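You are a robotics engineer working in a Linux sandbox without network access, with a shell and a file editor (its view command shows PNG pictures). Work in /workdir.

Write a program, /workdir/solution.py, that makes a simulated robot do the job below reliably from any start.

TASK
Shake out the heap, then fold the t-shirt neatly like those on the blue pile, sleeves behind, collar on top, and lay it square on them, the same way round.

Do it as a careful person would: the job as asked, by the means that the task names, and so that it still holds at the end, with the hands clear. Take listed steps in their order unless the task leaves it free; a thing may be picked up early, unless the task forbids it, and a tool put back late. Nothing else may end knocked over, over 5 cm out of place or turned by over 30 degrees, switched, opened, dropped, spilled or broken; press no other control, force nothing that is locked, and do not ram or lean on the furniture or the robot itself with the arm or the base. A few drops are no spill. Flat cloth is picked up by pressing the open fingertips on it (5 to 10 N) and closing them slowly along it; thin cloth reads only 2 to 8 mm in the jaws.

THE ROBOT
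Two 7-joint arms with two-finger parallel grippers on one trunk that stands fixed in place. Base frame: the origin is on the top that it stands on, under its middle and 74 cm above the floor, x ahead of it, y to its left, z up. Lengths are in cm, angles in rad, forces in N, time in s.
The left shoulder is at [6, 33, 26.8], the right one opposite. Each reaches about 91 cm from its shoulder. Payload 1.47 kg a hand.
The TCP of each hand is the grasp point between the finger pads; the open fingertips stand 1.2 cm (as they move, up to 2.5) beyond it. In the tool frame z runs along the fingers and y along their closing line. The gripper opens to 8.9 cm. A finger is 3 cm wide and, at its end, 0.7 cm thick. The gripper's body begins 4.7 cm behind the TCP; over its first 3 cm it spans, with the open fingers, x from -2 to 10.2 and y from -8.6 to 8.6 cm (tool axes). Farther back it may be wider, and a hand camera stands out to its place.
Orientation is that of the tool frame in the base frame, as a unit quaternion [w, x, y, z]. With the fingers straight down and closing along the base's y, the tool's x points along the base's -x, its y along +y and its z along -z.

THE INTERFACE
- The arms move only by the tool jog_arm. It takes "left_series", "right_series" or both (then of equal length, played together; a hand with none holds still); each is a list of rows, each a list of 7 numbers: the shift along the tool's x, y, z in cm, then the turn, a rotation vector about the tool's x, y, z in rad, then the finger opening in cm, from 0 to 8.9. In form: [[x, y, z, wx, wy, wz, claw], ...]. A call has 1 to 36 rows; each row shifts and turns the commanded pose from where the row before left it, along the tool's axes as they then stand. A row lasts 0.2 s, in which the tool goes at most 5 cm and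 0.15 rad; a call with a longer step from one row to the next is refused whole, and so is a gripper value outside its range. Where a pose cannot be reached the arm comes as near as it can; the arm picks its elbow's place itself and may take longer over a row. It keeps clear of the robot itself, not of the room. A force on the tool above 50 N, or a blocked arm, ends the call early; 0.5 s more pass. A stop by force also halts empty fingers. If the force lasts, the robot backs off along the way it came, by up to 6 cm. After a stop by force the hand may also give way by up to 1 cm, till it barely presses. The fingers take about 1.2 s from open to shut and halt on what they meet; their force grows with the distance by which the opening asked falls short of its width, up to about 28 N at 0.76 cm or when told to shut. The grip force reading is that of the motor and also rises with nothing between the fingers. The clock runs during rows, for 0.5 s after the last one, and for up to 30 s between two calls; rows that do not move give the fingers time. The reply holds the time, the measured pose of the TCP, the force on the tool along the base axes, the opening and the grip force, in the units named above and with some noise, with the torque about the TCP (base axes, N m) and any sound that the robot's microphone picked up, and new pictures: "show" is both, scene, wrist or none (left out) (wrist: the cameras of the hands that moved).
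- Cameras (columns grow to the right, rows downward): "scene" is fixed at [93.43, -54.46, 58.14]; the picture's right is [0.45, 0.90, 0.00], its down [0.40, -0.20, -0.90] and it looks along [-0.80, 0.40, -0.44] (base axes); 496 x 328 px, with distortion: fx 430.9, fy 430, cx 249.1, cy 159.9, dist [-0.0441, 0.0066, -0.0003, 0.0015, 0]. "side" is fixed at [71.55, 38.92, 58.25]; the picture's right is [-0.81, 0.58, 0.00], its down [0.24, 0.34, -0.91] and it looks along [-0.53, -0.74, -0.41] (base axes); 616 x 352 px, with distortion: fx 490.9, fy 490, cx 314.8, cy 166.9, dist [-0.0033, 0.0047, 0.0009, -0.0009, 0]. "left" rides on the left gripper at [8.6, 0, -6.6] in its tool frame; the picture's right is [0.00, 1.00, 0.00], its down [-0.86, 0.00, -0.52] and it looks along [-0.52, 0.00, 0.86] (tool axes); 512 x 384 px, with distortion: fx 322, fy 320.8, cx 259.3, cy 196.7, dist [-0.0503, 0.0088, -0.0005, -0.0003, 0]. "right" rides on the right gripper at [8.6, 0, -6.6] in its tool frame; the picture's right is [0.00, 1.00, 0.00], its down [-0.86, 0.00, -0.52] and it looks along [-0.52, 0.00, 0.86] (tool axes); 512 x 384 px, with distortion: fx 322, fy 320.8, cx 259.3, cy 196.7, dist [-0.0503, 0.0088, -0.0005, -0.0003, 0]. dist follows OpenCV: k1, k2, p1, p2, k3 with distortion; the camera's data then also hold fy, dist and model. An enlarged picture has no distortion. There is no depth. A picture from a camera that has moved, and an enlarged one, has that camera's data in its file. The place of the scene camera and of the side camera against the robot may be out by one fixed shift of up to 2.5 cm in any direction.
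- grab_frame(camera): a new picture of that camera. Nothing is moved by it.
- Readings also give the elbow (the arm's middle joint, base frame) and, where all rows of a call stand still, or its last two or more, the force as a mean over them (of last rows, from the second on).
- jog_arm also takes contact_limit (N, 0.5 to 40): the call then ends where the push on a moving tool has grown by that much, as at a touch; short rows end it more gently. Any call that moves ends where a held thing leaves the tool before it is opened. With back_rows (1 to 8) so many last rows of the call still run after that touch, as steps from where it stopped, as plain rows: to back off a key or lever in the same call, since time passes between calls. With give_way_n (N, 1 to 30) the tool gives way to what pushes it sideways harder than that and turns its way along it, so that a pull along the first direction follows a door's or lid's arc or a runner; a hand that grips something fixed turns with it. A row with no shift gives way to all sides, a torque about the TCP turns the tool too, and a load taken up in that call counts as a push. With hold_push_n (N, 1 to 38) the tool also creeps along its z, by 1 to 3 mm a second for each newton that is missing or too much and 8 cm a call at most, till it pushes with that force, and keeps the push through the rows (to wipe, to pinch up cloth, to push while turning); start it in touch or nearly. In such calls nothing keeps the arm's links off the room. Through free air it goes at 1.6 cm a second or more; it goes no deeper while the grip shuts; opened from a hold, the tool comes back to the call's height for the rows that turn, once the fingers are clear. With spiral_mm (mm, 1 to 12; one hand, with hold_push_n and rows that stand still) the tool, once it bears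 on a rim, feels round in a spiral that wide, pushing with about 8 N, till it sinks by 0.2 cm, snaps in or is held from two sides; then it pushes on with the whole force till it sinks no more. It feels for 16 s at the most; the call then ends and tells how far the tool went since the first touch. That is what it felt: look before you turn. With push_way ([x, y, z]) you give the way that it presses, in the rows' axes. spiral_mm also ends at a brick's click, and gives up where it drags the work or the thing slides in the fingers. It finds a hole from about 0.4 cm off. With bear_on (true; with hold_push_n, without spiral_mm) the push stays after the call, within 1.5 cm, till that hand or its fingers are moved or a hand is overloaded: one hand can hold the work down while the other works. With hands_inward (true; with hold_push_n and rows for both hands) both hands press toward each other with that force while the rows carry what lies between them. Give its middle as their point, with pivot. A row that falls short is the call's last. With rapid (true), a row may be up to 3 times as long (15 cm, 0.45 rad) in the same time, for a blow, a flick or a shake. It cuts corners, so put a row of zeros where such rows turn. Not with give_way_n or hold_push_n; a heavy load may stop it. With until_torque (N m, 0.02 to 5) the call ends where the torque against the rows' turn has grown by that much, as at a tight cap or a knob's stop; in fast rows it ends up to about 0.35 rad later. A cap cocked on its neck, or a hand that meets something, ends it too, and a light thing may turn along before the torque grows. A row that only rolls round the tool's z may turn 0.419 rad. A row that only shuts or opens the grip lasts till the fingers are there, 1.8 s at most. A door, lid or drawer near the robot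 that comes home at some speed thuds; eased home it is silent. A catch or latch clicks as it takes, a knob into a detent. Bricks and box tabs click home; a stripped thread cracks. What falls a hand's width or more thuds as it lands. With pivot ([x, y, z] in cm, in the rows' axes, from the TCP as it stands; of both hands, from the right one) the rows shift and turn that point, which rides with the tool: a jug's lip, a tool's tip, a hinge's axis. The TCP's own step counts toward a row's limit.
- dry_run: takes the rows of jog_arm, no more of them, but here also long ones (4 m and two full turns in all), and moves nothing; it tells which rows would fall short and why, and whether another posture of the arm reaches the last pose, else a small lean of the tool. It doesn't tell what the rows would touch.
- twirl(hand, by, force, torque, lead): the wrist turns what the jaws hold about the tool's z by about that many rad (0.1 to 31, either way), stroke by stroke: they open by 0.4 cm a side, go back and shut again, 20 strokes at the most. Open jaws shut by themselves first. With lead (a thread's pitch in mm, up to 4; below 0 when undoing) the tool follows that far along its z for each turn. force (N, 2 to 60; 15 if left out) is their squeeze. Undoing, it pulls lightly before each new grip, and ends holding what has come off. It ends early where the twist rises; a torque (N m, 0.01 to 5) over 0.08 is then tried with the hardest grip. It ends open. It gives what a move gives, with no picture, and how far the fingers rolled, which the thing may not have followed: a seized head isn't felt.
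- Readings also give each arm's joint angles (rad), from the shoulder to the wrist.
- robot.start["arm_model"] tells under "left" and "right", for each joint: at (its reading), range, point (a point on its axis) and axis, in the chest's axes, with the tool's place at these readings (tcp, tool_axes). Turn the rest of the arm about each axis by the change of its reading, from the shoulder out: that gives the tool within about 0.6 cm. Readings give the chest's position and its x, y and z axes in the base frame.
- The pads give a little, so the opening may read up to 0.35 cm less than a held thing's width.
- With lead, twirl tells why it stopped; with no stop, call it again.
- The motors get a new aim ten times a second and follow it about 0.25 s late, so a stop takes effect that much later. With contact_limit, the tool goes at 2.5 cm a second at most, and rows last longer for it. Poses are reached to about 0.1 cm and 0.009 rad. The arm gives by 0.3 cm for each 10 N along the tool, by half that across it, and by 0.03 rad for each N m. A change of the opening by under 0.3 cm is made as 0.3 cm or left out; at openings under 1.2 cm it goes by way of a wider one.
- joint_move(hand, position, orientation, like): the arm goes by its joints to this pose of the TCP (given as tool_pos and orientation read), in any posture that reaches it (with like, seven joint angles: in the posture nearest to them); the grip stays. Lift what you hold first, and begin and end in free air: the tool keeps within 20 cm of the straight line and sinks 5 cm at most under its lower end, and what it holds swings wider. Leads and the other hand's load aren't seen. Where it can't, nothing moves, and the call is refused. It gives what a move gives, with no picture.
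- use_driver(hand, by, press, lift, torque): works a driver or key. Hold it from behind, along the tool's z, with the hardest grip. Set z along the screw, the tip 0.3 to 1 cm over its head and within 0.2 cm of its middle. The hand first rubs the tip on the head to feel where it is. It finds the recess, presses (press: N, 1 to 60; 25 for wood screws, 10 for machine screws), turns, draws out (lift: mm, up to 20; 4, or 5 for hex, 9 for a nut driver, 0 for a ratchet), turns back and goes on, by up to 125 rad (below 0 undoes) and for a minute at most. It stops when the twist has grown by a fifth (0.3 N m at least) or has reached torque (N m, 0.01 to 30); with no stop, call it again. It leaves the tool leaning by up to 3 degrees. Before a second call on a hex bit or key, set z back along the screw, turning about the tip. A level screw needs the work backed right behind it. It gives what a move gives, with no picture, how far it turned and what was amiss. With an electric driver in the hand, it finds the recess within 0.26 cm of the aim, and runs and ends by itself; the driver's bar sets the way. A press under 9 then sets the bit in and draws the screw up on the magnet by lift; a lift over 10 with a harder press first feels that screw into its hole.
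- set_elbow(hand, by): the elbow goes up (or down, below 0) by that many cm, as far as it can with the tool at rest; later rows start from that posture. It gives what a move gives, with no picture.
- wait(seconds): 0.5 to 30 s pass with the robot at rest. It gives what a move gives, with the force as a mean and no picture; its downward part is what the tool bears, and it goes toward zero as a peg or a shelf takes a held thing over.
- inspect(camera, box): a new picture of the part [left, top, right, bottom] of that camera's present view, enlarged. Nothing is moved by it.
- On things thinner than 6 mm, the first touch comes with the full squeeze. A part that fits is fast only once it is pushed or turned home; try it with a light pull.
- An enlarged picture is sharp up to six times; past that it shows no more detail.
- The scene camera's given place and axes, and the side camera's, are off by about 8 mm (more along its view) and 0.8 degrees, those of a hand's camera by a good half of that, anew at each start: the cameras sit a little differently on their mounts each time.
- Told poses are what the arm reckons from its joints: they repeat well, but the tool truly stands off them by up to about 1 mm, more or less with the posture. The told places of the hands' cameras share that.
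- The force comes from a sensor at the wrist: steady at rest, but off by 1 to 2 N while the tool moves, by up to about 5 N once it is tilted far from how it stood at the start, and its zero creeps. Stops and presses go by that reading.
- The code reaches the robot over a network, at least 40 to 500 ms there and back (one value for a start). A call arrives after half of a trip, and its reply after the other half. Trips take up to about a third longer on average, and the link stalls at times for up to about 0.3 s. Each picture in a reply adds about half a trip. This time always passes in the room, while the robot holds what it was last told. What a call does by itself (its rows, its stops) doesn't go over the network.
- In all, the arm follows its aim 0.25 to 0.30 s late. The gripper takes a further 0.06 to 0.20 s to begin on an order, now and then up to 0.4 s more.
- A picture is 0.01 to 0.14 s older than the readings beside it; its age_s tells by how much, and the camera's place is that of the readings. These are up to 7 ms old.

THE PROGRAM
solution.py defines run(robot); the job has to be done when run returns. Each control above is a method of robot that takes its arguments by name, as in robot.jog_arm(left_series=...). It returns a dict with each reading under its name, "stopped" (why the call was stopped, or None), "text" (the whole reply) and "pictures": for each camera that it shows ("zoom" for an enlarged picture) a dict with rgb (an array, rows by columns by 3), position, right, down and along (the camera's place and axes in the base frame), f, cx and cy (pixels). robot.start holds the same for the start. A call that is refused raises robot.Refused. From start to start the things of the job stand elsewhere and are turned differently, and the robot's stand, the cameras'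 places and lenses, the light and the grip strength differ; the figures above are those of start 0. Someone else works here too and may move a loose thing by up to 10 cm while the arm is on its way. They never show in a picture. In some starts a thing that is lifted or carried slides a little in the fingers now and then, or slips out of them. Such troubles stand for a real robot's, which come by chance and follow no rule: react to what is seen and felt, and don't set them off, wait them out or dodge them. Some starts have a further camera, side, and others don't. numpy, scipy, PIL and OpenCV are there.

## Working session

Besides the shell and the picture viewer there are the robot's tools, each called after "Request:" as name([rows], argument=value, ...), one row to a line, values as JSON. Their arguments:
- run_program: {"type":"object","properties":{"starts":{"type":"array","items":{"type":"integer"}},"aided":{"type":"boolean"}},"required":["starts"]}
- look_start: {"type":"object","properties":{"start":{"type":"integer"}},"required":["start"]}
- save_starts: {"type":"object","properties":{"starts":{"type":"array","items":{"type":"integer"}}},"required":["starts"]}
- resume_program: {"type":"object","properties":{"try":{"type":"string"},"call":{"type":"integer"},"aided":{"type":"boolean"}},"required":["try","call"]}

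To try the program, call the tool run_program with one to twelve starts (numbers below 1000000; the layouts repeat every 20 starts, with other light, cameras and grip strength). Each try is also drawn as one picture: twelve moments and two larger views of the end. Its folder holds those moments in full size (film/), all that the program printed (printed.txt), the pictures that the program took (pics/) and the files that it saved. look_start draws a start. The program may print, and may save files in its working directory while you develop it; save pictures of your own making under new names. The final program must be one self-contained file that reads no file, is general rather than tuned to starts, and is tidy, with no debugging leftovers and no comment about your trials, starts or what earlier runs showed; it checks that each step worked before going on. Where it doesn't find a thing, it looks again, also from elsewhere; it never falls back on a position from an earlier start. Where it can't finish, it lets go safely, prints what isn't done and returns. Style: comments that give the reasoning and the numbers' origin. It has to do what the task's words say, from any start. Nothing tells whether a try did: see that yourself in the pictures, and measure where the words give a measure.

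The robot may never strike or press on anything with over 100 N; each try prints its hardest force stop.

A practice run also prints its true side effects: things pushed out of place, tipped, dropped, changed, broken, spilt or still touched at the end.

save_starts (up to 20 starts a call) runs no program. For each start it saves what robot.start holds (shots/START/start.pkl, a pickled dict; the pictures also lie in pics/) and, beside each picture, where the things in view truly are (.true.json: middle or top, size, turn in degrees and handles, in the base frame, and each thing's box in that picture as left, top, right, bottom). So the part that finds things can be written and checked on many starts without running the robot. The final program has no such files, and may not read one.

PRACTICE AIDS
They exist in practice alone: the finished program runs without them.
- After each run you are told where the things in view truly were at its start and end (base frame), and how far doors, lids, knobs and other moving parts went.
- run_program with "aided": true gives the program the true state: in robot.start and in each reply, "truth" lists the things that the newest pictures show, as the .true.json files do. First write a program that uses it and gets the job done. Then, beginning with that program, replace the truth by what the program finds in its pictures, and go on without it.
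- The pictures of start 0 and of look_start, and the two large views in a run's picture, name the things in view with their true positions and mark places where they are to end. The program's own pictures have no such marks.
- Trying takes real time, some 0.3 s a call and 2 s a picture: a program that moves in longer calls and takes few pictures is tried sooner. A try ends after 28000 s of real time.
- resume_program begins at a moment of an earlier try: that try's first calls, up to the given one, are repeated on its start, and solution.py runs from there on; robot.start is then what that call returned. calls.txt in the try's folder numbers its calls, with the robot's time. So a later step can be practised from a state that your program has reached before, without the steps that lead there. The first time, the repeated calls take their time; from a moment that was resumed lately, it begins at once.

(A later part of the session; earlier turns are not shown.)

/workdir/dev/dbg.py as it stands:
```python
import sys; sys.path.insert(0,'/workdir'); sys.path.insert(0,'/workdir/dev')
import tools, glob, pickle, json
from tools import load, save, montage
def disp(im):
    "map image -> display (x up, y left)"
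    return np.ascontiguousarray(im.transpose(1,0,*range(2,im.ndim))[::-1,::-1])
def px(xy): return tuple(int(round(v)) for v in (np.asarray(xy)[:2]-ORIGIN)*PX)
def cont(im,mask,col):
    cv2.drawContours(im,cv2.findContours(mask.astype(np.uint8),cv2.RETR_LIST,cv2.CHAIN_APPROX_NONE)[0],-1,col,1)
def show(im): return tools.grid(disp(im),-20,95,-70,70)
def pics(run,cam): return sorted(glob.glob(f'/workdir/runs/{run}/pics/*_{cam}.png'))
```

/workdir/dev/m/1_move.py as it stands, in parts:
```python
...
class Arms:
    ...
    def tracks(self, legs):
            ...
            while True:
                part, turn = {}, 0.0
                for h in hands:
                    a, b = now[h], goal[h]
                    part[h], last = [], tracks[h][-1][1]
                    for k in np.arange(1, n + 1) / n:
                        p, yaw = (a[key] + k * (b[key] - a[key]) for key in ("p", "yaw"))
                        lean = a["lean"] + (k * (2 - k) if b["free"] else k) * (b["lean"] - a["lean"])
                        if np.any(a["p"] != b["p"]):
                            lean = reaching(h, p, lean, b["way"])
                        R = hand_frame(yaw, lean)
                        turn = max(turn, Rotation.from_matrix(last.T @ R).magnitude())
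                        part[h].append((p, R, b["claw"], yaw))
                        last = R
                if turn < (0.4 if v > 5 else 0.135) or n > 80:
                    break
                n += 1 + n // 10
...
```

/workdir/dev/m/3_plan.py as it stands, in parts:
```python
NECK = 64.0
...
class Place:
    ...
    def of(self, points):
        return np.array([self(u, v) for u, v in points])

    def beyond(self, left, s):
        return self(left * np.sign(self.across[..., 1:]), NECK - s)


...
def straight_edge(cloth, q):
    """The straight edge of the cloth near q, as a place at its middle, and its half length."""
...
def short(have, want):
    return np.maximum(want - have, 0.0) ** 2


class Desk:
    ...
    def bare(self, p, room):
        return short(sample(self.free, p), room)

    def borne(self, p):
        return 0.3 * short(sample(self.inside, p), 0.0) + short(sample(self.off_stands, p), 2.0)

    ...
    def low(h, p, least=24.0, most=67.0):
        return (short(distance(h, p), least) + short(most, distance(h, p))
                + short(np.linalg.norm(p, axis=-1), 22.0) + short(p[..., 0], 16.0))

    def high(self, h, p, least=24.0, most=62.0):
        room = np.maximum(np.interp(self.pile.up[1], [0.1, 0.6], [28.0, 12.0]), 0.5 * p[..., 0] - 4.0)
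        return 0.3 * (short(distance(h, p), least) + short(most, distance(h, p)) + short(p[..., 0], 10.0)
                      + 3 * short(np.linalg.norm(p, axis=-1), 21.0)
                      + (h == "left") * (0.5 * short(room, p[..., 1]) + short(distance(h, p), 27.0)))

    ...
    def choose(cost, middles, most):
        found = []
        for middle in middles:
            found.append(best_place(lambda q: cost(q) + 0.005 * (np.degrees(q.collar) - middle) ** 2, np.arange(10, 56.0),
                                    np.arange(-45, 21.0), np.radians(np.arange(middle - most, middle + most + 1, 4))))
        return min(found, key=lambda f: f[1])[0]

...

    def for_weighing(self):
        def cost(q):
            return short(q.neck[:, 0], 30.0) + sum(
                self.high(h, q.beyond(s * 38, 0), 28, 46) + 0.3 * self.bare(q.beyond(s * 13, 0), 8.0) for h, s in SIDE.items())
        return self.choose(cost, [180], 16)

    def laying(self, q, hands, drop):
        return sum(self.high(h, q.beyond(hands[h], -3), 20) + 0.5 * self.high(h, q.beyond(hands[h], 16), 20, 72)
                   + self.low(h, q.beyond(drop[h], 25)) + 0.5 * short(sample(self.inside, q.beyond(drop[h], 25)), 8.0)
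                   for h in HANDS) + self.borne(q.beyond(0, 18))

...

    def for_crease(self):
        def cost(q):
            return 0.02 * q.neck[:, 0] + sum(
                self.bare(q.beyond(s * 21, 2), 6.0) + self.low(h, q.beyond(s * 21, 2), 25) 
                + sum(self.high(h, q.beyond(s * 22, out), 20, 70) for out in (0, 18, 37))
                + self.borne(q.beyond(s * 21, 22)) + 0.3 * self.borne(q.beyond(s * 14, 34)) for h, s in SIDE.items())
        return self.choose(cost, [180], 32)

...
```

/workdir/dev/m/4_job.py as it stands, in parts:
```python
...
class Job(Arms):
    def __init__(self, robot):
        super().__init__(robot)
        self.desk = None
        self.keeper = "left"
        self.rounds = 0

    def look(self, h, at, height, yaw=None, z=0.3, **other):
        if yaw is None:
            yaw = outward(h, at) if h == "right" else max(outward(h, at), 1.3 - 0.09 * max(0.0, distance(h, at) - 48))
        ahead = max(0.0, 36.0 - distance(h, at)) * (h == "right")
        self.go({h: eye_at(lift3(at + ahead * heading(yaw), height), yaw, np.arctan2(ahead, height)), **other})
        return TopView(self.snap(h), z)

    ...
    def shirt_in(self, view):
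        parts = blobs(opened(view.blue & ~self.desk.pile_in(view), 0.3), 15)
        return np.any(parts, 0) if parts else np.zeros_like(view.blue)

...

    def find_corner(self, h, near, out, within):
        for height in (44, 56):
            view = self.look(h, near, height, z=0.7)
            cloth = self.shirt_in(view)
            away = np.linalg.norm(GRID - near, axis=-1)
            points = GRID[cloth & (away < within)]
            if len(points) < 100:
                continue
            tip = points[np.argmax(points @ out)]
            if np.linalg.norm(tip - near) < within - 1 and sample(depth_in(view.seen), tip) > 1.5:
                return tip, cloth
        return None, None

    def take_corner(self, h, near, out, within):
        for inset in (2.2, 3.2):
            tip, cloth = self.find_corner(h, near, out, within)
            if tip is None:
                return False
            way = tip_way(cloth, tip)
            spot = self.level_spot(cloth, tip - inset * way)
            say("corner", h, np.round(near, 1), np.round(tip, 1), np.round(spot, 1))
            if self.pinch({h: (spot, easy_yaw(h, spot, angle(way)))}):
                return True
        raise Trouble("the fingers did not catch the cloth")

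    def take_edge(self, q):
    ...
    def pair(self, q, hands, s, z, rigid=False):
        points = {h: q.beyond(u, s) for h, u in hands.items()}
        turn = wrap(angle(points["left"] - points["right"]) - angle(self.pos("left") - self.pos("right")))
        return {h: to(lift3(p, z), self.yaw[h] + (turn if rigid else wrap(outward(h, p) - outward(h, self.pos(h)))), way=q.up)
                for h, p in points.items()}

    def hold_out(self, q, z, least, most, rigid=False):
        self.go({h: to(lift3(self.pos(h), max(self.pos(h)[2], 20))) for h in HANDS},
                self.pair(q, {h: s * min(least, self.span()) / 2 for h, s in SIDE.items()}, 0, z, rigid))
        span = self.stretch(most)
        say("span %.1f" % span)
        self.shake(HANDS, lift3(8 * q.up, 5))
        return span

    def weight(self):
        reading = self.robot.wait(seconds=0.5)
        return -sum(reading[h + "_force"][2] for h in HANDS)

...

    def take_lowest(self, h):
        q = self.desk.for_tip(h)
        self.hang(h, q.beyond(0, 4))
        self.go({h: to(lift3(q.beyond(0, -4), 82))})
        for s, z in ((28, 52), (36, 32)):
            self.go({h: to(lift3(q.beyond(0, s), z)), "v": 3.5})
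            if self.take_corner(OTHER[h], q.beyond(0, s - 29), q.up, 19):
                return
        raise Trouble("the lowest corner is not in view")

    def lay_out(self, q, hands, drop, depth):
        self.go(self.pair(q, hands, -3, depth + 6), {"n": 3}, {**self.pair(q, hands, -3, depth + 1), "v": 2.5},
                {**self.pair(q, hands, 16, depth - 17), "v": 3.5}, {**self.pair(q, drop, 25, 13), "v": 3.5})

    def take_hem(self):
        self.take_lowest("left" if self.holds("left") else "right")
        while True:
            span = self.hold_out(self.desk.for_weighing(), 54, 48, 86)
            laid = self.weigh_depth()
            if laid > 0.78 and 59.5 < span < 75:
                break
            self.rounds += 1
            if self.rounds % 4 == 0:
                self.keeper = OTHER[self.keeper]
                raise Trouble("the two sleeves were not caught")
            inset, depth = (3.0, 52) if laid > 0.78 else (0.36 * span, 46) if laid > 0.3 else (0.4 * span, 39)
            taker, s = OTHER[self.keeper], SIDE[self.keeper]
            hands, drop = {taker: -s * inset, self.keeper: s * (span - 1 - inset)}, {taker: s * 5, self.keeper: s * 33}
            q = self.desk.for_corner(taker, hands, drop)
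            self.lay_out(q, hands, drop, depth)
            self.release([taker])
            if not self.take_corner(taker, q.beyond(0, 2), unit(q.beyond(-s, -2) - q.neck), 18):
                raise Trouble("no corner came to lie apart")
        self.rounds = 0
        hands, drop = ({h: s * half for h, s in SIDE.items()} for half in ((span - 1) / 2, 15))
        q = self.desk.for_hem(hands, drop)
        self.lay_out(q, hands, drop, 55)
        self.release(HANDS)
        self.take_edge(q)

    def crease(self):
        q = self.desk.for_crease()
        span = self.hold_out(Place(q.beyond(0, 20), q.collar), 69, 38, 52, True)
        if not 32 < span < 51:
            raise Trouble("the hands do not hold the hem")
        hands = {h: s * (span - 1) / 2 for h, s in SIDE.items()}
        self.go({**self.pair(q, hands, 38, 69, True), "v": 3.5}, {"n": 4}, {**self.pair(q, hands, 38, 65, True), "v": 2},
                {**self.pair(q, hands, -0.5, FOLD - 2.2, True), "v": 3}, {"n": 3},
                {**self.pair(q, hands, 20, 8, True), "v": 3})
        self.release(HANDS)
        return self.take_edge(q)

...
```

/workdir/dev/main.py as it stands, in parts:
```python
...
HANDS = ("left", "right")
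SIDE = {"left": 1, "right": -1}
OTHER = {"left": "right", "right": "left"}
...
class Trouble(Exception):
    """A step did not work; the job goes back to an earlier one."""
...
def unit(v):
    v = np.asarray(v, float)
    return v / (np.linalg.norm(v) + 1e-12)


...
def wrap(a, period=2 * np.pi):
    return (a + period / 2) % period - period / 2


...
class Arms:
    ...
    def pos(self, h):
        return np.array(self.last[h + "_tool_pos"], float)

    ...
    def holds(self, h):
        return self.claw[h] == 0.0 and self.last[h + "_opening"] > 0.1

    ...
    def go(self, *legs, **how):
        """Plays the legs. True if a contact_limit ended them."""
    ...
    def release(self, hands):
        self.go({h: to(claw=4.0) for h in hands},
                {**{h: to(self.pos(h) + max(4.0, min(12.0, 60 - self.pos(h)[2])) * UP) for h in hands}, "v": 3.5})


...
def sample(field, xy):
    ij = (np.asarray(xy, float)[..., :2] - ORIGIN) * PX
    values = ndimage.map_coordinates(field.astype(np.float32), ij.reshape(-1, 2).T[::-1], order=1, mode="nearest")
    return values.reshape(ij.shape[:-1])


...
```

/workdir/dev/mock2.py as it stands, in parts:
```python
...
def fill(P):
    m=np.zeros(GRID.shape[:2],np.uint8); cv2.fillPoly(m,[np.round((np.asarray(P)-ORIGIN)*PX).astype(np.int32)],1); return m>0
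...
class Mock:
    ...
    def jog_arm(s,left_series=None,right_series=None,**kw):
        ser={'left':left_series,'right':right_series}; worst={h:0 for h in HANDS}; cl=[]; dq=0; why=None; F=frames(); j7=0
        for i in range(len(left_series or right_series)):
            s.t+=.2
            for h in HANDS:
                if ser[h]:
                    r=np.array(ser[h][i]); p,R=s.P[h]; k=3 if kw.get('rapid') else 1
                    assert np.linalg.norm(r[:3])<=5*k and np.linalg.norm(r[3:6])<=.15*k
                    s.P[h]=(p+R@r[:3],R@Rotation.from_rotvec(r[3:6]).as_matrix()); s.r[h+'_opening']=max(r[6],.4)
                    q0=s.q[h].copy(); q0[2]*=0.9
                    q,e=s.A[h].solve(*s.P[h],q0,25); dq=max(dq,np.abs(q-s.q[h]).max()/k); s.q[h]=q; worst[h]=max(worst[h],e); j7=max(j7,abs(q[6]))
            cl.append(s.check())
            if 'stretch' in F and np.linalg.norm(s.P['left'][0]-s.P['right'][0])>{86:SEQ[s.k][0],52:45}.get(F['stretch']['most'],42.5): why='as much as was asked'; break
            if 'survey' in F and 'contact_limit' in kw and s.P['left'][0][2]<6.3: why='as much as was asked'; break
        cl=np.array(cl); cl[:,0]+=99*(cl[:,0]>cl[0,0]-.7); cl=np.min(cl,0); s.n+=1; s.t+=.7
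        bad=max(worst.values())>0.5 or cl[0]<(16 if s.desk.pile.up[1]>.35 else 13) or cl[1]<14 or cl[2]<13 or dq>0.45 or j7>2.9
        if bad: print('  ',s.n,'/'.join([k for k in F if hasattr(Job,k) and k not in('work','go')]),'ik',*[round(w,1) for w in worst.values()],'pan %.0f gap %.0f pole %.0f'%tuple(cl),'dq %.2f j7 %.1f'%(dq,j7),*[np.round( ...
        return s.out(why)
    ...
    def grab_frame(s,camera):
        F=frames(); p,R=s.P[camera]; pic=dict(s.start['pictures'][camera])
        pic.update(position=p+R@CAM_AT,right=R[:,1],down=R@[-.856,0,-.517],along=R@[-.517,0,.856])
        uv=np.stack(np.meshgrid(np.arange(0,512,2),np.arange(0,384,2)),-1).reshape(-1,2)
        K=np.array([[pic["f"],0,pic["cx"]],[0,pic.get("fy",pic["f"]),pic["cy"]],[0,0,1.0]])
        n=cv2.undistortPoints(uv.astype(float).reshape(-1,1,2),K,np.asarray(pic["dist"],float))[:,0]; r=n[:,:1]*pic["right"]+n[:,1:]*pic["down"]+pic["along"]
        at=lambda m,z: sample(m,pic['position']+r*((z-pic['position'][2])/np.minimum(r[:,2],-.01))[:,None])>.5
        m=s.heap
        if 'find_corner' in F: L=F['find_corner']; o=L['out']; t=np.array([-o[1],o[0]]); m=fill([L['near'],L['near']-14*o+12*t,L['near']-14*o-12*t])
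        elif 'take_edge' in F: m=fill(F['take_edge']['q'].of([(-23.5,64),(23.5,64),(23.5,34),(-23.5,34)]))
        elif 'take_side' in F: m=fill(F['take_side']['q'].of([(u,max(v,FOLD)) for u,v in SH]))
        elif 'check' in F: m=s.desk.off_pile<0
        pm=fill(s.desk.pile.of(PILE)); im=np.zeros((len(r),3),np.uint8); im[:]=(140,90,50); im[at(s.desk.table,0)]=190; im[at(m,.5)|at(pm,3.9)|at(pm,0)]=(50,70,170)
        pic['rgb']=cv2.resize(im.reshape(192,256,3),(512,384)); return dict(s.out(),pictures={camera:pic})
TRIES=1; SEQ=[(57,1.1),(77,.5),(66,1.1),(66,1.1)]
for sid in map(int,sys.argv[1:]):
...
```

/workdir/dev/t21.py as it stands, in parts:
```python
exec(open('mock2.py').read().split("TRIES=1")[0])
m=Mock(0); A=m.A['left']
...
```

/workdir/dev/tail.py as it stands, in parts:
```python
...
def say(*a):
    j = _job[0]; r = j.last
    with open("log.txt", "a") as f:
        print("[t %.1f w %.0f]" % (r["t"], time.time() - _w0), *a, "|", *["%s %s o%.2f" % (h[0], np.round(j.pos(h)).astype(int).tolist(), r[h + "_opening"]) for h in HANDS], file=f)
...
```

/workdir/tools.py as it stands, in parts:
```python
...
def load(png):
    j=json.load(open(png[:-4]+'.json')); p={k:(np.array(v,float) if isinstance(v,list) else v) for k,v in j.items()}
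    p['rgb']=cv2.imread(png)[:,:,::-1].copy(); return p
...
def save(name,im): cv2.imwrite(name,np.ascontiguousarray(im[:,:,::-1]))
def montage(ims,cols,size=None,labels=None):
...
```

View /workdir/v/o.jpg

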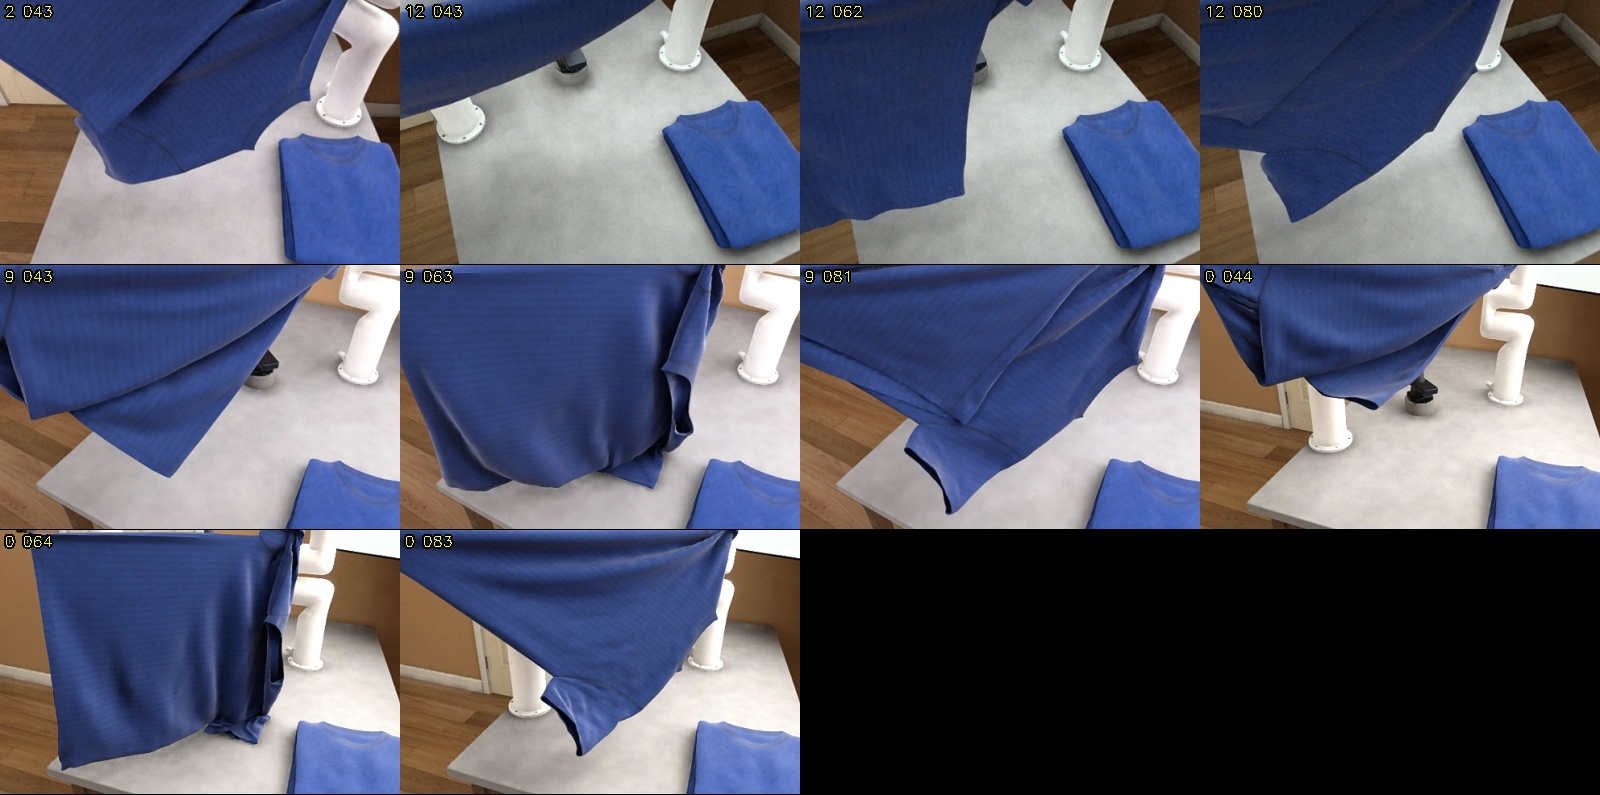

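```bash
cd /workdir/dev; python3 sn.py 4 400 016 2:50-130 12:50-210 9:50-200 0:50-170; cd ..; P=1 ./lg 016 12 | sed -n 5,14p
```

```text
50 - hang | l [32,-8,88] o0.48 r [36,-53,42] o8.88
59 corner right [32. -13.] [29.8 -9.2] [29.5 -7. ] | l [32,16,52] o0.48 r [31,-14,34] o8.88
71 - pinch True | l [32,16,52] o0.48 r [30,-7,3] o0.40
95 span 65.9 | l [31,14,54] o0.44 r [31,-52,54] o0.44
98 - hold_out | l [31,14,54] o0.44 r [31,-52,54] o0.44
102 laid -0.70 of 0.90 | l [31,14,22] o0.44 r [31,-52,22] o0.44
118 corner right [44. -19.] [37.8 -20.8] [35.8 -20. ] | l [21,14,13] o0.44 r [40,-20,34] o8.88
127 - pinch True | l [21,14,13] o0.44 r [36,-20,3] o0.40
136 span 47.5 | l [31,5,54] o0.44 r [31,-43,54] o0.36
138 - hold_out | l [31,5,54] o0.44 r [31,-43,54] o0.36
```

View /workdir/v/o.jpg

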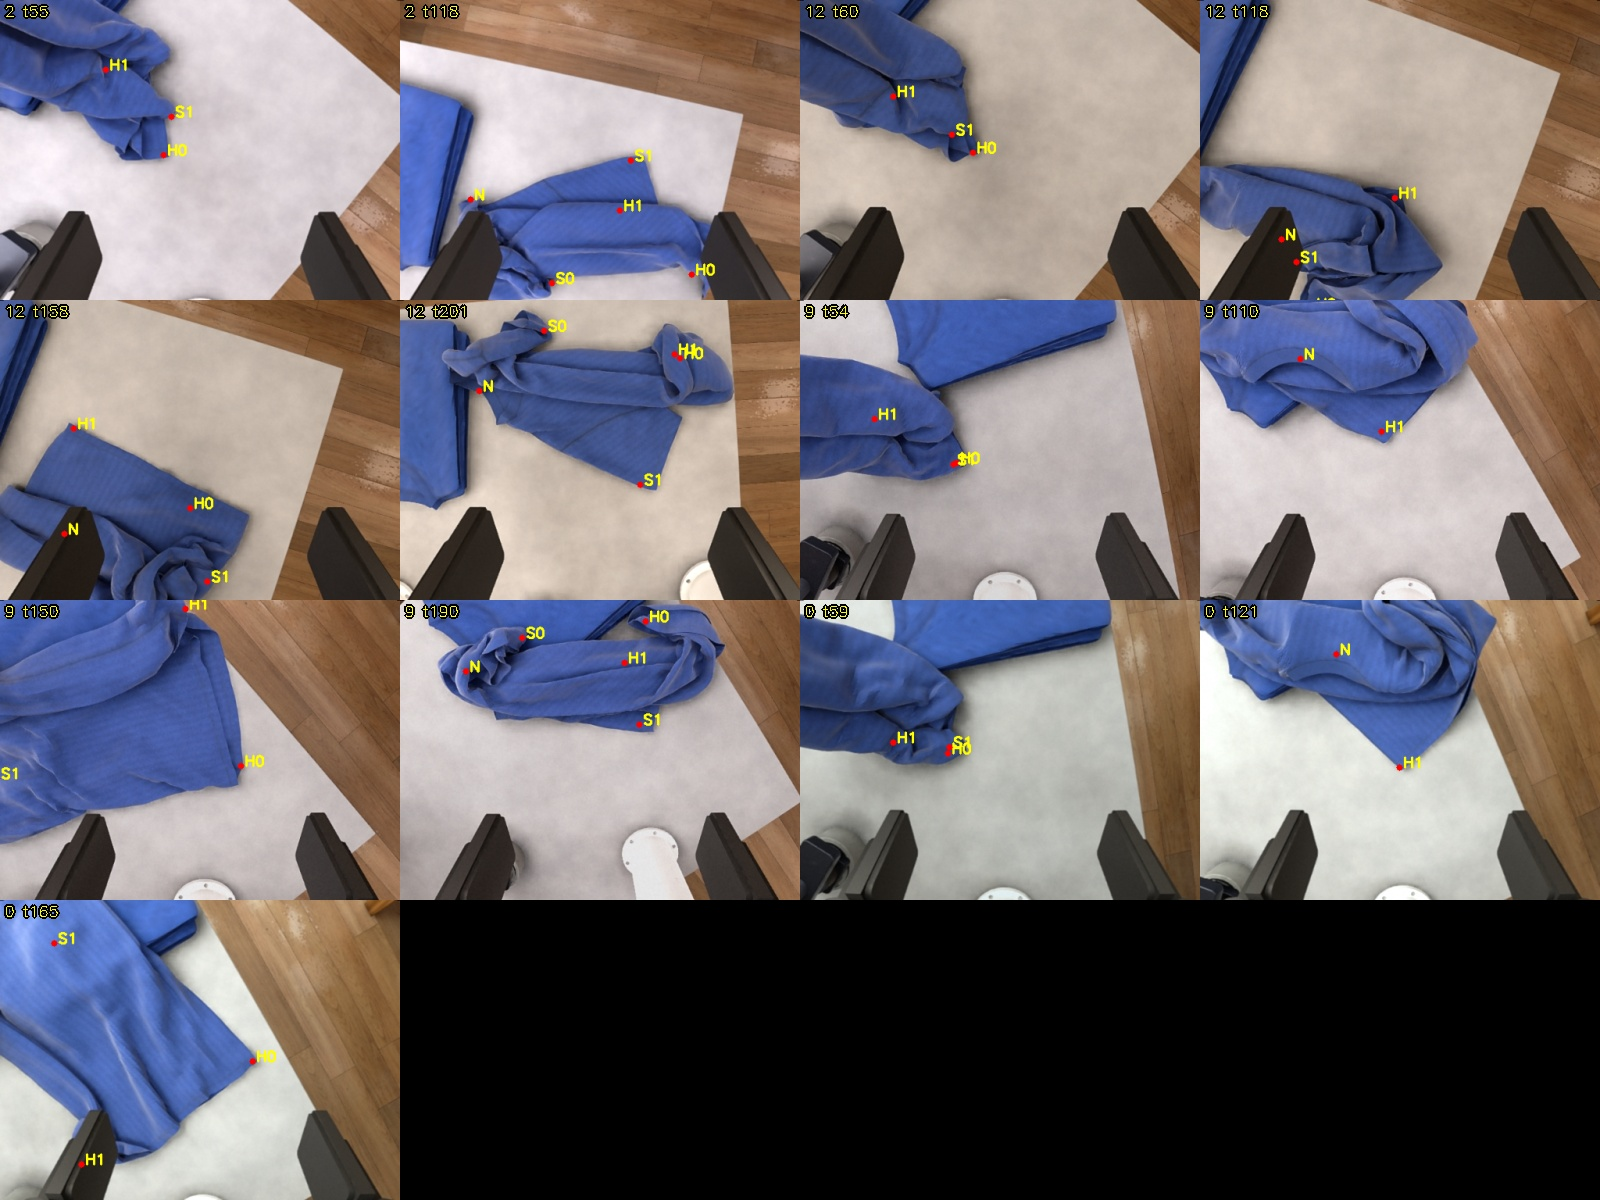

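```bash
cd /workdir/dev; cp -r m m_016; python3 - <<'E'
s=open('m/4_job.py').read()
a=s.index("    def weight(self):"); b=s.index("    def take_lowest(self, h):")
s=s[:a]+s[b:]
a=s.index("    def lay_out(self"); b=s.index("    def crease(self):")
s=s[:a]+'''    def lay_out(self, q, hands, drop, depth):
        taker = OTHER[self.keeper]
        end = self.pair(q, hands, 25, depth - 26)
        end[taker] = self.pair(q, drop, 27, 12)[taker]
        self.go(self.pair(q, hands, -3, depth + 6), {"n": 3}, {**self.pair(q, hands, -3, depth + 1), "v": 2.5},
                {**self.pair(q, hands, 16, depth - 17), "v": 3.5}, {**end, "v": 3.5})
        self.release([taker])

    def hem_in(self, cloth, q):
        try:
            hem, half = straight_edge(cloth, q)
        except Trouble:
            return False
        beside = max(sample(cloth, hem(s * (half + 5), NECK - 3)) for s in (1, -1))
        say("hem?", half, beside)
        return 18.5 < half < 27 and beside < 0.5

    def take_hem(self):
        self.take_lowest("left" if self.holds("left") else "right")
        taker, s = OTHER[self.keeper], SIDE[self.keeper]
        sleeves = False
        for _ in range(5):
            span = self.hold_out(self.desk.for_holding(), 62, 44, 86)
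            side = span < 59
            sleeves = sleeves and not side and span < 75
            from_keeper, depth = (10, 67) if side else (span / 2, 55) if sleeves else (0.62 * span, 45)
            hands = {self.keeper: s * from_keeper, taker: s * (from_keeper + 1 - span)}
            drop = {self.keeper: s * 15, taker: -s * (15 if side or sleeves else 0)}
            q = self.desk.for_hem(taker, hands, drop) if sleeves else self.desk.for_corner(taker, hands, drop)
            self.lay_out(q, hands, drop, depth)
            view = None
            if not side:
                view = self.look(taker, q.beyond(hands[taker] / 2 + hands[self.keeper] / 2, 2), 50, wrap(q.collar, np.pi), 0.7)
                if self.hem_in(self.shirt_in(view), q):
                    self.go({self.keeper: self.pair(q, drop, 27, 12)[self.keeper], "v": 3.5})
                    self.release([self.keeper])
                    return self.take_edge(q)
            out = unit(q.beyond(s * (0.6 if side else -1), -2) - q.neck)
            if not self.take_corner(taker, q.beyond(-s * 10 * sleeves, 2), out, 20, view):
                raise Trouble("no corner came to lie apart")
            sleeves = not sleeves or (q.neck - self.pos(taker)[:2]) @ q.up > 8
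        self.keeper = taker
        raise Trouble("the two sleeves were not caught")

'''+s[b:]
s=s.replace('''    def find_corner(self, h, near, out, within):
        for height in (44, 56):
            view = self.look(h, near, height, z=0.7)
''','''    def find_corner(self, h, near, out, within, view):
        for height in (44, 56):
            view = view if view and height == 44 else self.look(h, near, height, z=0.7)
''')
s=s.replace('''    def take_corner(self, h, near, out, within):
        for inset in (2.2, 3.2):
            tip, cloth = self.find_corner(h, near, out, within)
''','''    def take_corner(self, h, near, out, within, view=None):
        for inset in (2.2, 3.2):
            tip, cloth = self.find_corner(h, near, out, within, view)
            view = None
''')
s=s.replace("        self.rounds = 0\n","")
open('m/4_job.py','w').write(s)
s=open('m/3_plan.py').read()
s=s.replace("for_weighing","for_holding")
a=s.index("    def laying(self"); b=s.index("    def for_crease(self):")
s=s[:a]+'''    def laying(self, q, taker, hands, drop):
        end = q.beyond(drop[taker], 27)
        return (sum(self.high(h, q.beyond(hands[h], -3), 20) + 0.5 * self.high(h, q.beyond(hands[h], 16), 20, 72) for h in HANDS)
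                + self.high(OTHER[taker], q.beyond(hands[OTHER[taker]], 25), 20, 72) * 0.5
                + self.low(taker, end) + 0.5 * short(sample(self.inside, end), 6.0) + self.borne(q.beyond(0, 18)))

    def for_corner(self, taker, hands, drop):
        def cost(q):
            return (self.bare(q.neck, 12.0) + self.bare(q.beyond(0, 8), 10.0) + short(sample(self.off_pile, q.neck), 14.0)
                    + self.low(taker, q.neck, 28, 60) + self.laying(q, taker, hands, drop))
        return self.choose(cost, [0, 180], 40)

    def for_hem(self, taker, hands, drop):
        def cost(q):
            return self.laying(q, taker, hands, drop) + self.bare(q.neck, 10.0) + sum(
                3 * self.bare(q.beyond(s * 21, 2), 6.0) + self.low(h, q.beyond(s * 21, 2), 24) + self.borne(q.beyond(s * 21, 16))
                + self.low(h, q.beyond(drop[h], 27)) + 0.5 * short(sample(self.inside, q.beyond(drop[h], 27)), 6.0)
                for h, s in SIDE.items())
        return self.choose(cost, [0, 180], 24)

'''+s[b:]
open('m/3_plan.py','w').write(s)
s=open('mock2.py').read()
s=s.replace("why='as much as was asked'; break\n            if 'survey'","why='as much as was asked'; s.k+=F['stretch']['most']==86; break\n            if 'survey'")
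s=s.replace("if bad: print","if bad or os.environ.get('ALL'): print").replace("print('  ',s.n,","print('  ',s.n,len(left_series or right_series),")
s=s.replace("SEQ=[(57,1.1),(77,.5),(66,1.1),(66,1.1)]","SEQ=[(64,1.1),(53,.5),(66,1.1),(66,1.1)]")
s=s.replace("        elif 'take_edge' in F","        elif 'take_edge' not in F and 'take_hem' in F and 'q' in F['take_hem']:\n            q=F['take_hem']['q']; m=fill(q.of([(-23.5,64),(23.5,64),(23.5,34),(-23.5,34)] if F['take_hem']['sleeves'] else [(0,64),(14,50),(-14,50)]))\n        elif 'take_edge' in F")
open('mock2.py','w').write(s)
E
./mk tail.py; ALL=1 python3 mock2.py 12 | cut -c1-130
```

```text
12
   1 5 survey/look ik 0.0 0 pan 23 gap 34 pole 28 dq 0.28 j7 1.9 [44 24 42] [ 40 -30  56]
   2 8 survey ik 0.0 0 pan 21 gap 48 pole 31 dq 0.12 j7 1.7 [45 28 12] [ 40 -30  56]
   3 20 survey ik 0.0 0 pan 126 gap 63 pole 34 dq 0.02 j7 1.4 [45 28  6] [ 40 -30  56]
   4 2 survey ik 0.0 0 pan 26 gap 62 pole 34 dq 0.18 j7 1.4 [45 28 15] [ 40 -30  56]
   5 7 take_from_table ik 0 0.0 pan 125 gap 65 pole 34 dq 0.12 j7 0.6 [45 28 15] [ 36 -53  42]
   6 10 take_from_table/look ik 0.0 0 pan 24 gap 45 pole 25 dq 0.19 j7 1.5 [48 -6 42] [ 36 -53  42]
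   7 12 take_from_table/pinch ik 0.0 0 pan 134 gap 46 pole 26 dq 0.12 j7 1.4 [54 -1  7] [ 36 -53  42]
   8 9 take_from_table/pinch ik 0.0 0 pan 145 gap 55 pole 31 dq 0.01 j7 1.4 [54 -1  3] [ 36 -53  42]
   9 5 take_from_table/pinch ik 0.0 0 pan 147 gap 55 pole 31 dq 0.00 j7 1.4 [54 -1  3] [ 36 -53  42]
   10 6 take_from_table ik 0.0 0 pan 42 gap 49 pole 30 dq 0.10 j7 1.5 [50 -7 25] [ 36 -53  42]
   11 26 take_hem/take_lowest/hang ik 0.0 0.0 pan 24 gap 44 pole 23 dq 0.12 j7 1.4 [32 -8 88] [ 36 -53  42]
   12 8 take_hem/take_lowest/hang/shake ik 0.0 0 pan 116 gap 52 pole 22 dq 0.23 j7 0.1 [32 -8 88] [ 36 -53  42]
   13 3 take_hem/take_lowest ik 0.0 0 pan 124 gap 48 pole 21 dq 0.04 j7 0.1 [ 32 -16  82] [ 36 -53  42]
   14 21 take_hem/take_lowest ik 0.0 0 pan 24 gap 49 pole 22 dq 0.12 j7 0.4 [32 16 52] [ 36 -53  42]
   15 9 take_hem/take_lowest/take_corner/find_corner/look ik 0 0.0 pan 129 gap 26 pole 27 dq 0.10 j7 0.8 [32 16 52] [ 31 -14  34]
   16 12 take_hem/take_lowest/take_corner/pinch ik 0 0.0 pan 129 gap 26 pole 27 dq 0.12 j7 0.9 [32 16 52] [ 32 -10   7]
   17 9 take_hem/take_lowest/take_corner/pinch ik 0 0.0 pan 129 gap 37 pole 28 dq 0.02 j7 0.8 [32 16 52] [ 32 -10   3]
   18 5 take_hem/take_lowest/take_corner/pinch ik 0 0.0 pan 129 gap 39 pole 29 dq 0.01 j7 0.7 [32 16 52] [ 32 -10   3]
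   19 36 take_hem/hold_out ik 0.0 0.0 pan 27 gap 28 pole 27 dq 0.16 j7 0.8 [32 11 56] [ 31 -22  36]
   20 36 take_hem/hold_out ik 0.0 0.0 pan 25 gap 28 pole 22 dq 0.03 j7 0.6 [31  5 60] [ 31 -35  54]
   21 16 take_hem/hold_out ik 0.0 0.0 pan 124 gap 32 pole 19 dq 0.05 j7 0.7 [31  3 62] [ 31 -41  62]
   22 36 take_hem/hold_out/stretch ik 0.0 0.0 pan 22 gap 37 pole 20 dq 0.04 j7 1.0 [31 13 62] [ 31 -51  62]
   23 8 take_hem/hold_out/shake ik 0.0 0.0 pan 117 gap 51 pole 25 dq 0.06 j7 1.0 [31 13 62] [ 31 -51  62]
   24 29 take_hem/lay_out ik 0.0 0.0 pan 18 gap 29 pole 30 dq 0.20 j7 1.2 [30 19 19] [ 28 -21  12]
   25 5 take_hem/lay_out/release ik 0 0.0 pan 117 gap 28 pole 30 dq 0.13 j7 1.2 [30 19 19] [ 28 -21  24]
   26 14 take_hem/look ik 0 0.0 pan 117 gap 28 pole 26 dq 0.13 j7 1.1 [30 19 19] [ 49 -13  40]
   27 11 take_hem/take_corner/pinch ik 0 0.0 pan 117 gap 34 pole 28 dq 0.09 j7 0.4 [30 19 19] [ 53 -21   7]
   28 9 take_hem/take_corner/pinch ik 0 0.0 pan 117 gap 38 pole 32 dq 0.01 j7 0.4 [30 19 19] [ 53 -21   3]
   29 5 take_hem/take_corner/pinch ik 0 0.0 pan 117 gap 38 pole 32 dq 0.01 j7 0.4 [30 19 19] [ 53 -21   3]
   30 27 take_hem/hold_out ik 0.0 0.0 pan 117 gap 36 pole 19 dq 0.13 j7 0.6 [31  3 62] [ 31 -41  62]
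   31 36 take_hem/hold_out/stretch ik 0.0 0.0 pan 24 gap 38 pole 20 dq 0.04 j7 0.7 [31  7 62] [ 31 -46  62]
   32 8 take_hem/hold_out/shake ik 0.0 0.0 pan 119 gap 43 pole 21 dq 0.06 j7 0.7 [31  8 62] [ 31 -46  62]
   33 36 take_hem/lay_out ik 0.0 0.0 pan 123 gap 24 pole 26 dq 0.16 j7 0.7 [27  8 42] [ 26 -21  17]
   34 2 take_hem/lay_out ik 0.0 0.0 pan 128 gap 23 pole 26 dq 0.13 j7 0.7 [26  8 41] [ 24 -17  12]
   35 5 take_hem/lay_out/release ik 0 0.0 pan 128 gap 18 pole 26 dq 0.12 j7 0.1 [26  8 41] [ 24 -17  24]
   36 7 take_hem/take_corner/find_corner/look ik 0 0.0 pan 128 gap 13 pole 26 dq 0.10 j7 0.1 [26  8 41] [46 -4 34]
   37 12 take_hem/take_corner/pinch ik 0 0.0 pan 128 gap 14 pole 26 dq 0.11 j7 0.4 [26  8 41] [47 -3  7]
   38 9 take_hem/take_corner/pinch ik 0 0.0 pan 128 gap 16 pole 26 dq 0.01 j7 0.4 [26  8 41] [47 -3  3]
   39 5 take_hem/take_corner/pinch ik 0 0.0 pan 128 gap 16 pole 26 dq 0.00 j7 0.4 [26  8 41] [47 -3  3]
   40 20 take_hem/hold_out ik 0.0 0.0 pan 25 gap 14 pole 19 dq 0.17 j7 0.7 [31  3 62] [ 31 -41  62]
   41 36 take_hem/hold_out/stretch ik 0.0 0.0 pan 22 gap 39 pole 20 dq 0.04 j7 0.9 [31 14 62] [ 31 -52  62]
   42 8 take_hem/hold_out/shake ik 0.0 0.0 pan 117 gap 52 pole 24 dq 0.06 j7 0.9 [31 14 62] [ 31 -52  62]
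   43 29 take_hem/lay_out ik 0.0 0.0 pan 121 gap 43 pole 28 dq 0.15 j7 1.0 [57 18 29] [ 56 -30  12]
   44 5 take_hem/lay_out/release ik 0 0.0 pan 133 gap 43 pole 33 dq 0.08 j7 0.1 [57 18 29] [ 56 -30  24]
   45 8 take_hem/look ik 0 0.0 pan 133 gap 36 pole 21 dq 0.16 j7 0.7 [57 18 29] [ 30 -13  40]
   46 8 take_hem ik 0.0 0 pan 134 gap 26 pole 21 dq 0.07 j7 1.0 [58  0 12] [ 30 -13  40]
   47 5 take_hem/release ik 0.0 0 pan 44 gap 25 pole 21 dq 0.08 j7 0.9 [58  0 24] [ 30 -13  40]
   48 6 take_hem/take_edge/look ik 0.0 0.0 pan 28 gap 26 pole 21 dq 0.11 j7 1.3 [52 22 36] [ 31 -13  40]
   49 17 take_hem/take_edge/pinch ik 0.0 0.0 pan 24 gap 29 pole 24 dq 0.16 j7 1.3 [34  8  7] [ 31 -34   7]
   50 9 take_hem/take_edge/pinch ik 0.0 0.0 pan 128 gap 30 pole 28 dq 0.03 j7 1.3 [34  8  3] [ 31 -34   3]
   51 5 take_hem/take_edge/pinch ik 0.0 0.0 pan 131 gap 30 pole 29 dq 0.02 j7 1.3 [34  8  3] [ 31 -34   3]
   52 24 crease/hold_out ik 0.0 0.0 pan 24 gap 27 pole 29 dq 0.25 j7 1.5 [49  6 69] [ 49 -32  69]
   53 15 crease/hold_out/stretch ik 0.0 0.0 pan 26 gap 28 pole 29 dq 0.05 j7 1.6 [49 10 69] [ 49 -36  69]
   54 8 crease/hold_out/shake ik 0.0 0.0 pan 121 gap 36 pole 29 dq 0.06 j7 1.6 [49 10 69] [ 49 -36  69]
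   55 36 crease ik 0.0 0.0 pan 25 gap 31 pole 27 dq 0.15 j7 1.6 [35  9 22] [ 35 -35  22]
   56 7 crease ik 0.0 0.0 pan 125 gap 32 pole 30 dq 0.12 j7 1.6 [49  9  8] [ 49 -35   8]
   57 5 crease/release ik 0.0 0.0 pan 32 gap 32 pole 32 dq 0.09 j7 1.6 [49  9 20] [ 49 -35  20]
   58 14 crease/take_edge/look ik 0.0 0.0 pan 28 gap 31 pole 20 dq 0.15 j7 1.5 [52 22 36] [ 31 -13  40]
   59 17 crease/take_edge/pinch ik 0.0 0.0 pan 22 gap 29 pole 21 dq 0.16 j7 1.4 [31  8  7] [ 31 -34   7]
   60 9 crease/take_edge/pinch ik 0.0 0.0 pan 126 gap 30 pole 27 dq 0.03 j7 1.5 [31  8  3] [ 31 -34   3]
   61 5 crease/take_edge/pinch ik 0.0 0.0 pan 130 gap 30 pole 28 dq 0.01 j7 1.5 [31  8  3] [ 31 -34   3]
   62 11 cross_fold ik 0.0 0.0 pan 23 gap 29 pole 28 dq 0.19 j7 1.6 [39  8 42] [ 39 -34  42]
   63 4 cross_fold/stretch ik 0.0 0.0 pan 129 gap 30 pole 30 dq 0.02 j7 1.6 [39  9 42] [ 39 -35  42]
   64 36 cross_fold ik 0.0 0.0 pan 21 gap 29 pole 17 dq 0.14 j7 1.5 [48 16 14] [ 34 -24  14]
   65 3 cross_fold ik 0.0 0.0 pan 133 gap 30 pole 31 dq 0.13 j7 1.5 [54 14  8] [ 41 -26   8]
   66 16 cross_fold ik 0.0 0.0 pan 139 gap 30 pole 33 dq 0.02 j7 1.5 [60 12  7] [ 46 -28   3]
   67 5 cross_fold/release ik 0.0 0.0 pan 41 gap 31 pole 33 dq 0.09 j7 1.5 [60 12 19] [ 46 -28  15]
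   68 26 take_side/check_pile/look ik 0.0 0.0 pan 24 gap 32 pole 31 dq 0.13 j7 1.8 [45 23 42] [ 36 -53  42]
   69 8 take_side/look ik 0.0 0 pan 124 gap 35 pole 19 dq 0.18 j7 2.4 [ 34 -10  42] [ 36 -53  42]
   70 18 take_side/pinch ik 0.0 0.0 pan 137 gap 13 pole 18 dq 0.12 j7 2.3 [ 47 -21   8] [ 23 -13   8]
   71 9 take_side/pinch ik 0.0 0.0 pan 153 gap 19 pole 19 dq 0.05 j7 0.7 [ 47 -21   3] [ 23 -13   3]
   72 5 take_side/pinch ik 0.0 0.0 pan 153 gap 19 pole 21 dq 0.03 j7 0.7 [ 47 -21   3] [ 23 -13   3]
   73 34 lay_on_pile ik 0.0 0.0 pan 32 gap 12 pole 19 dq 0.16 j7 1.3 [61 19 57] [36 20 57]
   74 32 lay_on_pile ik 0.0 0.0 pan 132 gap 13 pole 23 dq 0.14 j7 1.0 [61 12  6] [36 13  6]
   75 9 lay_on_pile ik 0.0 0.0 pan 49 gap 13 pole 25 dq 0.19 j7 0.8 [61  9 24] [36 10 24]
   76 16 check ik 0.0 0.0 pan 41 gap 16 pole 27 dq 0.28 j7 0.6 [61  9 36] [ 36 -53  42]
   77 12 check/look ik 0.0 0 pan 24 gap 65 pole 31 dq 0.12 j7 1.8 [45 23 42] [ 36 -53  42]
   calls 77 t 253
```

```bash
cd /workdir/dev; python3 - <<'E'
s=open('m/1_move.py').read()
s=s.replace('''if np.any(a["p"] != b["p"]):''','''if b["free"] or np.any(a["p"] != b["p"]):''')
open('m/1_move.py','w').write(s)
s=open('m/4_job.py').read()
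s=s.replace('''        end = self.pair(q, hands, 25, depth - 26)
''','''        end = self.pair(q, {h: SIDE[h] * max(abs(u), 22) for h, u in hands.items()}, 25, depth - 26)
''')
open('m/4_job.py','w').write(s)
E
./mk tail.py; python3 mock2.py 12 9 2 5 | cut -c1-130
```

```text
12
   68 18 take_side/pinch ik 0.0 0.0 pan 137 gap 13 pole 18 dq 0.12 j7 2.3 [ 47 -21   8] [ 23 -13   8]
   71 33 lay_on_pile ik 0.0 0.0 pan 32 gap 12 pole 19 dq 0.19 j7 1.3 [61 19 57] [36 20 57]
   72 32 lay_on_pile ik 0.0 0.0 pan 132 gap 14 pole 23 dq 0.14 j7 1.0 [61 12  6] [36 13  6]
   73 9 lay_on_pile ik 0.0 0.0 pan 49 gap 13 pole 25 dq 0.19 j7 0.8 [61  9 24] [36 10 24]
   calls 75 t 239
9
   22 36 take_hem/lay_out ik 0.0 0.0 pan 15 gap 39 pole 21 dq 0.15 j7 1.3 [43 17 25] [ 55 -37  23]
   32 34 take_hem/lay_out ik 0.0 0.0 pan 16 gap 33 pole 11 dq 0.15 j7 0.4 [50  8 41] [ 50 -29  12]
   41 36 take_hem/lay_out ik 0.0 0.0 pan 15 gap 37 pole 14 dq 0.15 j7 0.9 [43 17 29] [ 52 -30  12]
   47 17 take_hem/take_edge/pinch ik 0.0 0.0 pan 15 gap 29 pole 20 dq 0.17 j7 1.5 [22  2  8] [ 28 -40   8]
   50 25 crease/hold_out ik 0.0 0.0 pan 15 gap 27 pole 20 dq 0.27 j7 1.7 [49  9 69] [ 49 -29  69]
   57 17 crease/take_edge/pinch ik 0.0 0.0 pan 16 gap 28 pole 19 dq 0.18 j7 1.3 [31 11  8] [ 31 -31   8]
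   60 11 cross_fold ik 0.0 0.0 pan 16 gap 29 pole 29 dq 0.20 j7 1.5 [39 11 42] [ 39 -31  42]
   calls 75 t 246
2
   2 8 survey ik 0.0 0 pan 13 gap 50 pole 28 dq 0.15 j7 1.7 [35 28 12] [ 40 -30  56]
   31 36 take_hem/lay_out ik 0.0 0.0 pan 21 gap 35 pole 11 dq 0.15 j7 0.7 [49 11 41] [ 51 -26  12]
   69 32 lay_on_pile ik 0.0 0.0 pan 29 gap 13 pole 20 dq 0.22 j7 1.2 [52 19 57] [26 20 57]
   70 32 lay_on_pile ik 0.0 0.0 pan 26 gap 13 pole 17 dq 0.31 j7 1.2 [51 12  6] [26 13  6]
   calls 73 t 235
5
   calls 74 t 235
```

```bash
cd /workdir/dev; python3 - <<'E'
s=open('m/3_plan.py').read()
s=s.replace("3 * short(np.linalg.norm(p, axis=-1), 21.0)","3 * short(np.linalg.norm(p, axis=-1), 25.0)")
open('m/3_plan.py','w').write(s)
E
./mk tail.py; python3 mock2.py 9 2 | grep -v "pan 1[56]" | cut -c1-130
```

```text
9
   calls 75 t 245
2
   2 8 survey ik 0.0 0 pan 13 gap 50 pole 28 dq 0.15 j7 1.7 [35 28 12] [ 40 -30  56]
   70 31 lay_on_pile ik 0.0 0.0 pan 29 gap 13 pole 20 dq 0.21 j7 1.2 [52 19 57] [26 20 57]
   71 31 lay_on_pile ik 0.0 0.0 pan 26 gap 13 pole 17 dq 0.37 j7 1.1 [51 12  6] [26 13  6]
   calls 74 t 236
```

Request:
run_program(starts=[2,9], aided=true)

```text
start 2: the program ran to its end; ended at 129 s after 47 calls; force stops 0; side effects: cook tee is still touched; picture: runs/017_start2/film.png
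truly, at the start (base frame, cm): blue t-shirt middle [47.7, -9.5, 4.4], its own corners (two of the hem, then the upper outer ends) [[57.1, -8.4, 0.5], [46.7, -11.5, 0.2], [55.4, 3.5, 1.2], [54.7, -15.4, 0.1]], the middle of its top edge [36.5, -6.6, 0.4], 12% lying open; folded blue t-shirt middle [35.0, 27.3, 2.9], turned 88.0 degrees; folded blue t-shirt middle [33.3, 27.2, 0.9], turned 86.0 degrees
truly, at the end (base frame, cm): blue t-shirt middle [23.5, 3.9, 10.8], its own corners (two of the hem, then the upper outer ends) [[22.4, -23.7, 2.8], [31.5, 4.3, 0.2], [24.0, 20.5, 39.6], [19.7, -15.3, 0.3]], the middle of its top edge [25.9, 17.7, 10.1], 23% lying open; folded blue t-shirt middle [35.0, 27.3, 2.9], turned 88.0 degrees; folded blue t-shirt middle [33.3, 27.2, 0.9], turned 86.0 degrees

start 9: the program ran to its end; ended at 151 s after 50 calls; force stops 0; side effects: none; picture: runs/017_start9/film.png
truly, at the start (base frame, cm): blue t-shirt middle [34.1, -31.6, 4.4], its own corners (two of the hem, then the upper outer ends) [[42.2, -36.5, 0.5], [32.1, -32.5, 0.2], [48.2, -26.1, 1.2], [36.0, -40.5, 0.1]], the middle of its top edge [27.1, -22.3, 0.4], 12% lying open; folded blue t-shirt middle [55.9, -2.3, 2.9], turned 47.0 degrees; folded blue t-shirt middle [54.3, -1.6, 0.9], turned 45.0 degrees
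truly, at the end (base frame, cm): blue t-shirt middle [44.1, -8.5, 3.9], its own corners (two of the hem, then the upper outer ends) [[25.3, -35.2, 0.2], [19.3, 8.9, 0.2], [51.0, -2.3, 8.2], [54.2, -34.5, -0.4]], the middle of its top edge [43.9, -2.1, 6.4], 45% lying open
```

```bash
cd /workdir; ./lg 017 2 9; python3 tl.py 017 2 9; tail -qn1 runs/017*/log.txt | cut -c1-30
```

```text
== 2
18 pile [34.4 27.3] 88.2 3.91 0.42;23 heap tip left [53.8 5.2] [53. 3.5];33 - pinch True;44 - hang;53 corner right [32. -13.] [28.5 -5.8] [29.2 -3.8];63 - pinch True;74 span 62.5;76 - hold_out;89 hem? 13.5 0.0;89 corner right [48. -19.7] [38.8 -26.2] [37.2 -24.8];98 - pinch True;108 span 56.3;110 - hold_out;124 corner right [48. -1.] [34.5 8.5] [33. 7.];126 Starting again: the right arm fell short of its aim | l [25,21,41] o0.35 r [35,6,19] o4.52;
== 9
18 pile [55.1 -2.7] 47.6 3.9 0.38;24 heap tip left [47.5 -23.8] [45.8 -24.5];34 - pinch True;45 - hang;54 corner right [31.2 -19. ] [38. -14.2] [36.8 -12.2];70 - pinch True;81 span 65.4;84 - hold_out;101 hem? 15.25 0.0;101 corner right [35. -25.6] [41. -35.2] [42.2 -33.2];115 - pinch True;126 span 65.0;128 - hold_out;141 hem? 19.5 0.0;147 Starting again: no level place to pinch the edge | l [52,22,36] o8.85 r [31,-16,41] o8.88;
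== 2
53[l=S0/3] r->H0/1 62.5; 89[l=S0/3] r->H1/14 56.3; 124[l=S0/3] r->H1/6 FAIL(the right arm fell short)

== 9
55[l=S0/3] r->H0/7 65.4; 101[l=S0/3] r->S1/2 65.0; 142[l=S0/3] FAIL(no level place to pinch )

[t 126.9 w 892] Starting again
[t 147.9 w 1051] Starting agai
```

```bash
cd /workdir/dev; python3 sn.py 4 400 017 2:50-130 9:50-200; cp ../v/o.jpg ../v/o1.jpg; python3 - <<'E'
exec(open('/workdir/dev/main.py').read()); exec(open('/workdir/dev/dbg.py').read())
ims=[];labs=[]
for s in (2,9):
    for f in pics(f'017_start{s}','scene')[1:]:
        ims.append(load(f)['rgb']); labs.append(f'{s} '+f.split('/')[-1][:3])
a=montage(ims,4,(400,265),labs); b=cv2.imread('/workdir/v/o1.jpg')[...,::-1]
save('/workdir/v/o.jpg',np.vstack([a,b]))
E
nproc; uptime
```

```text
2
 05:11:06 up  6:11,  0 users,  load average: 0.00, 0.00, 0.00
```

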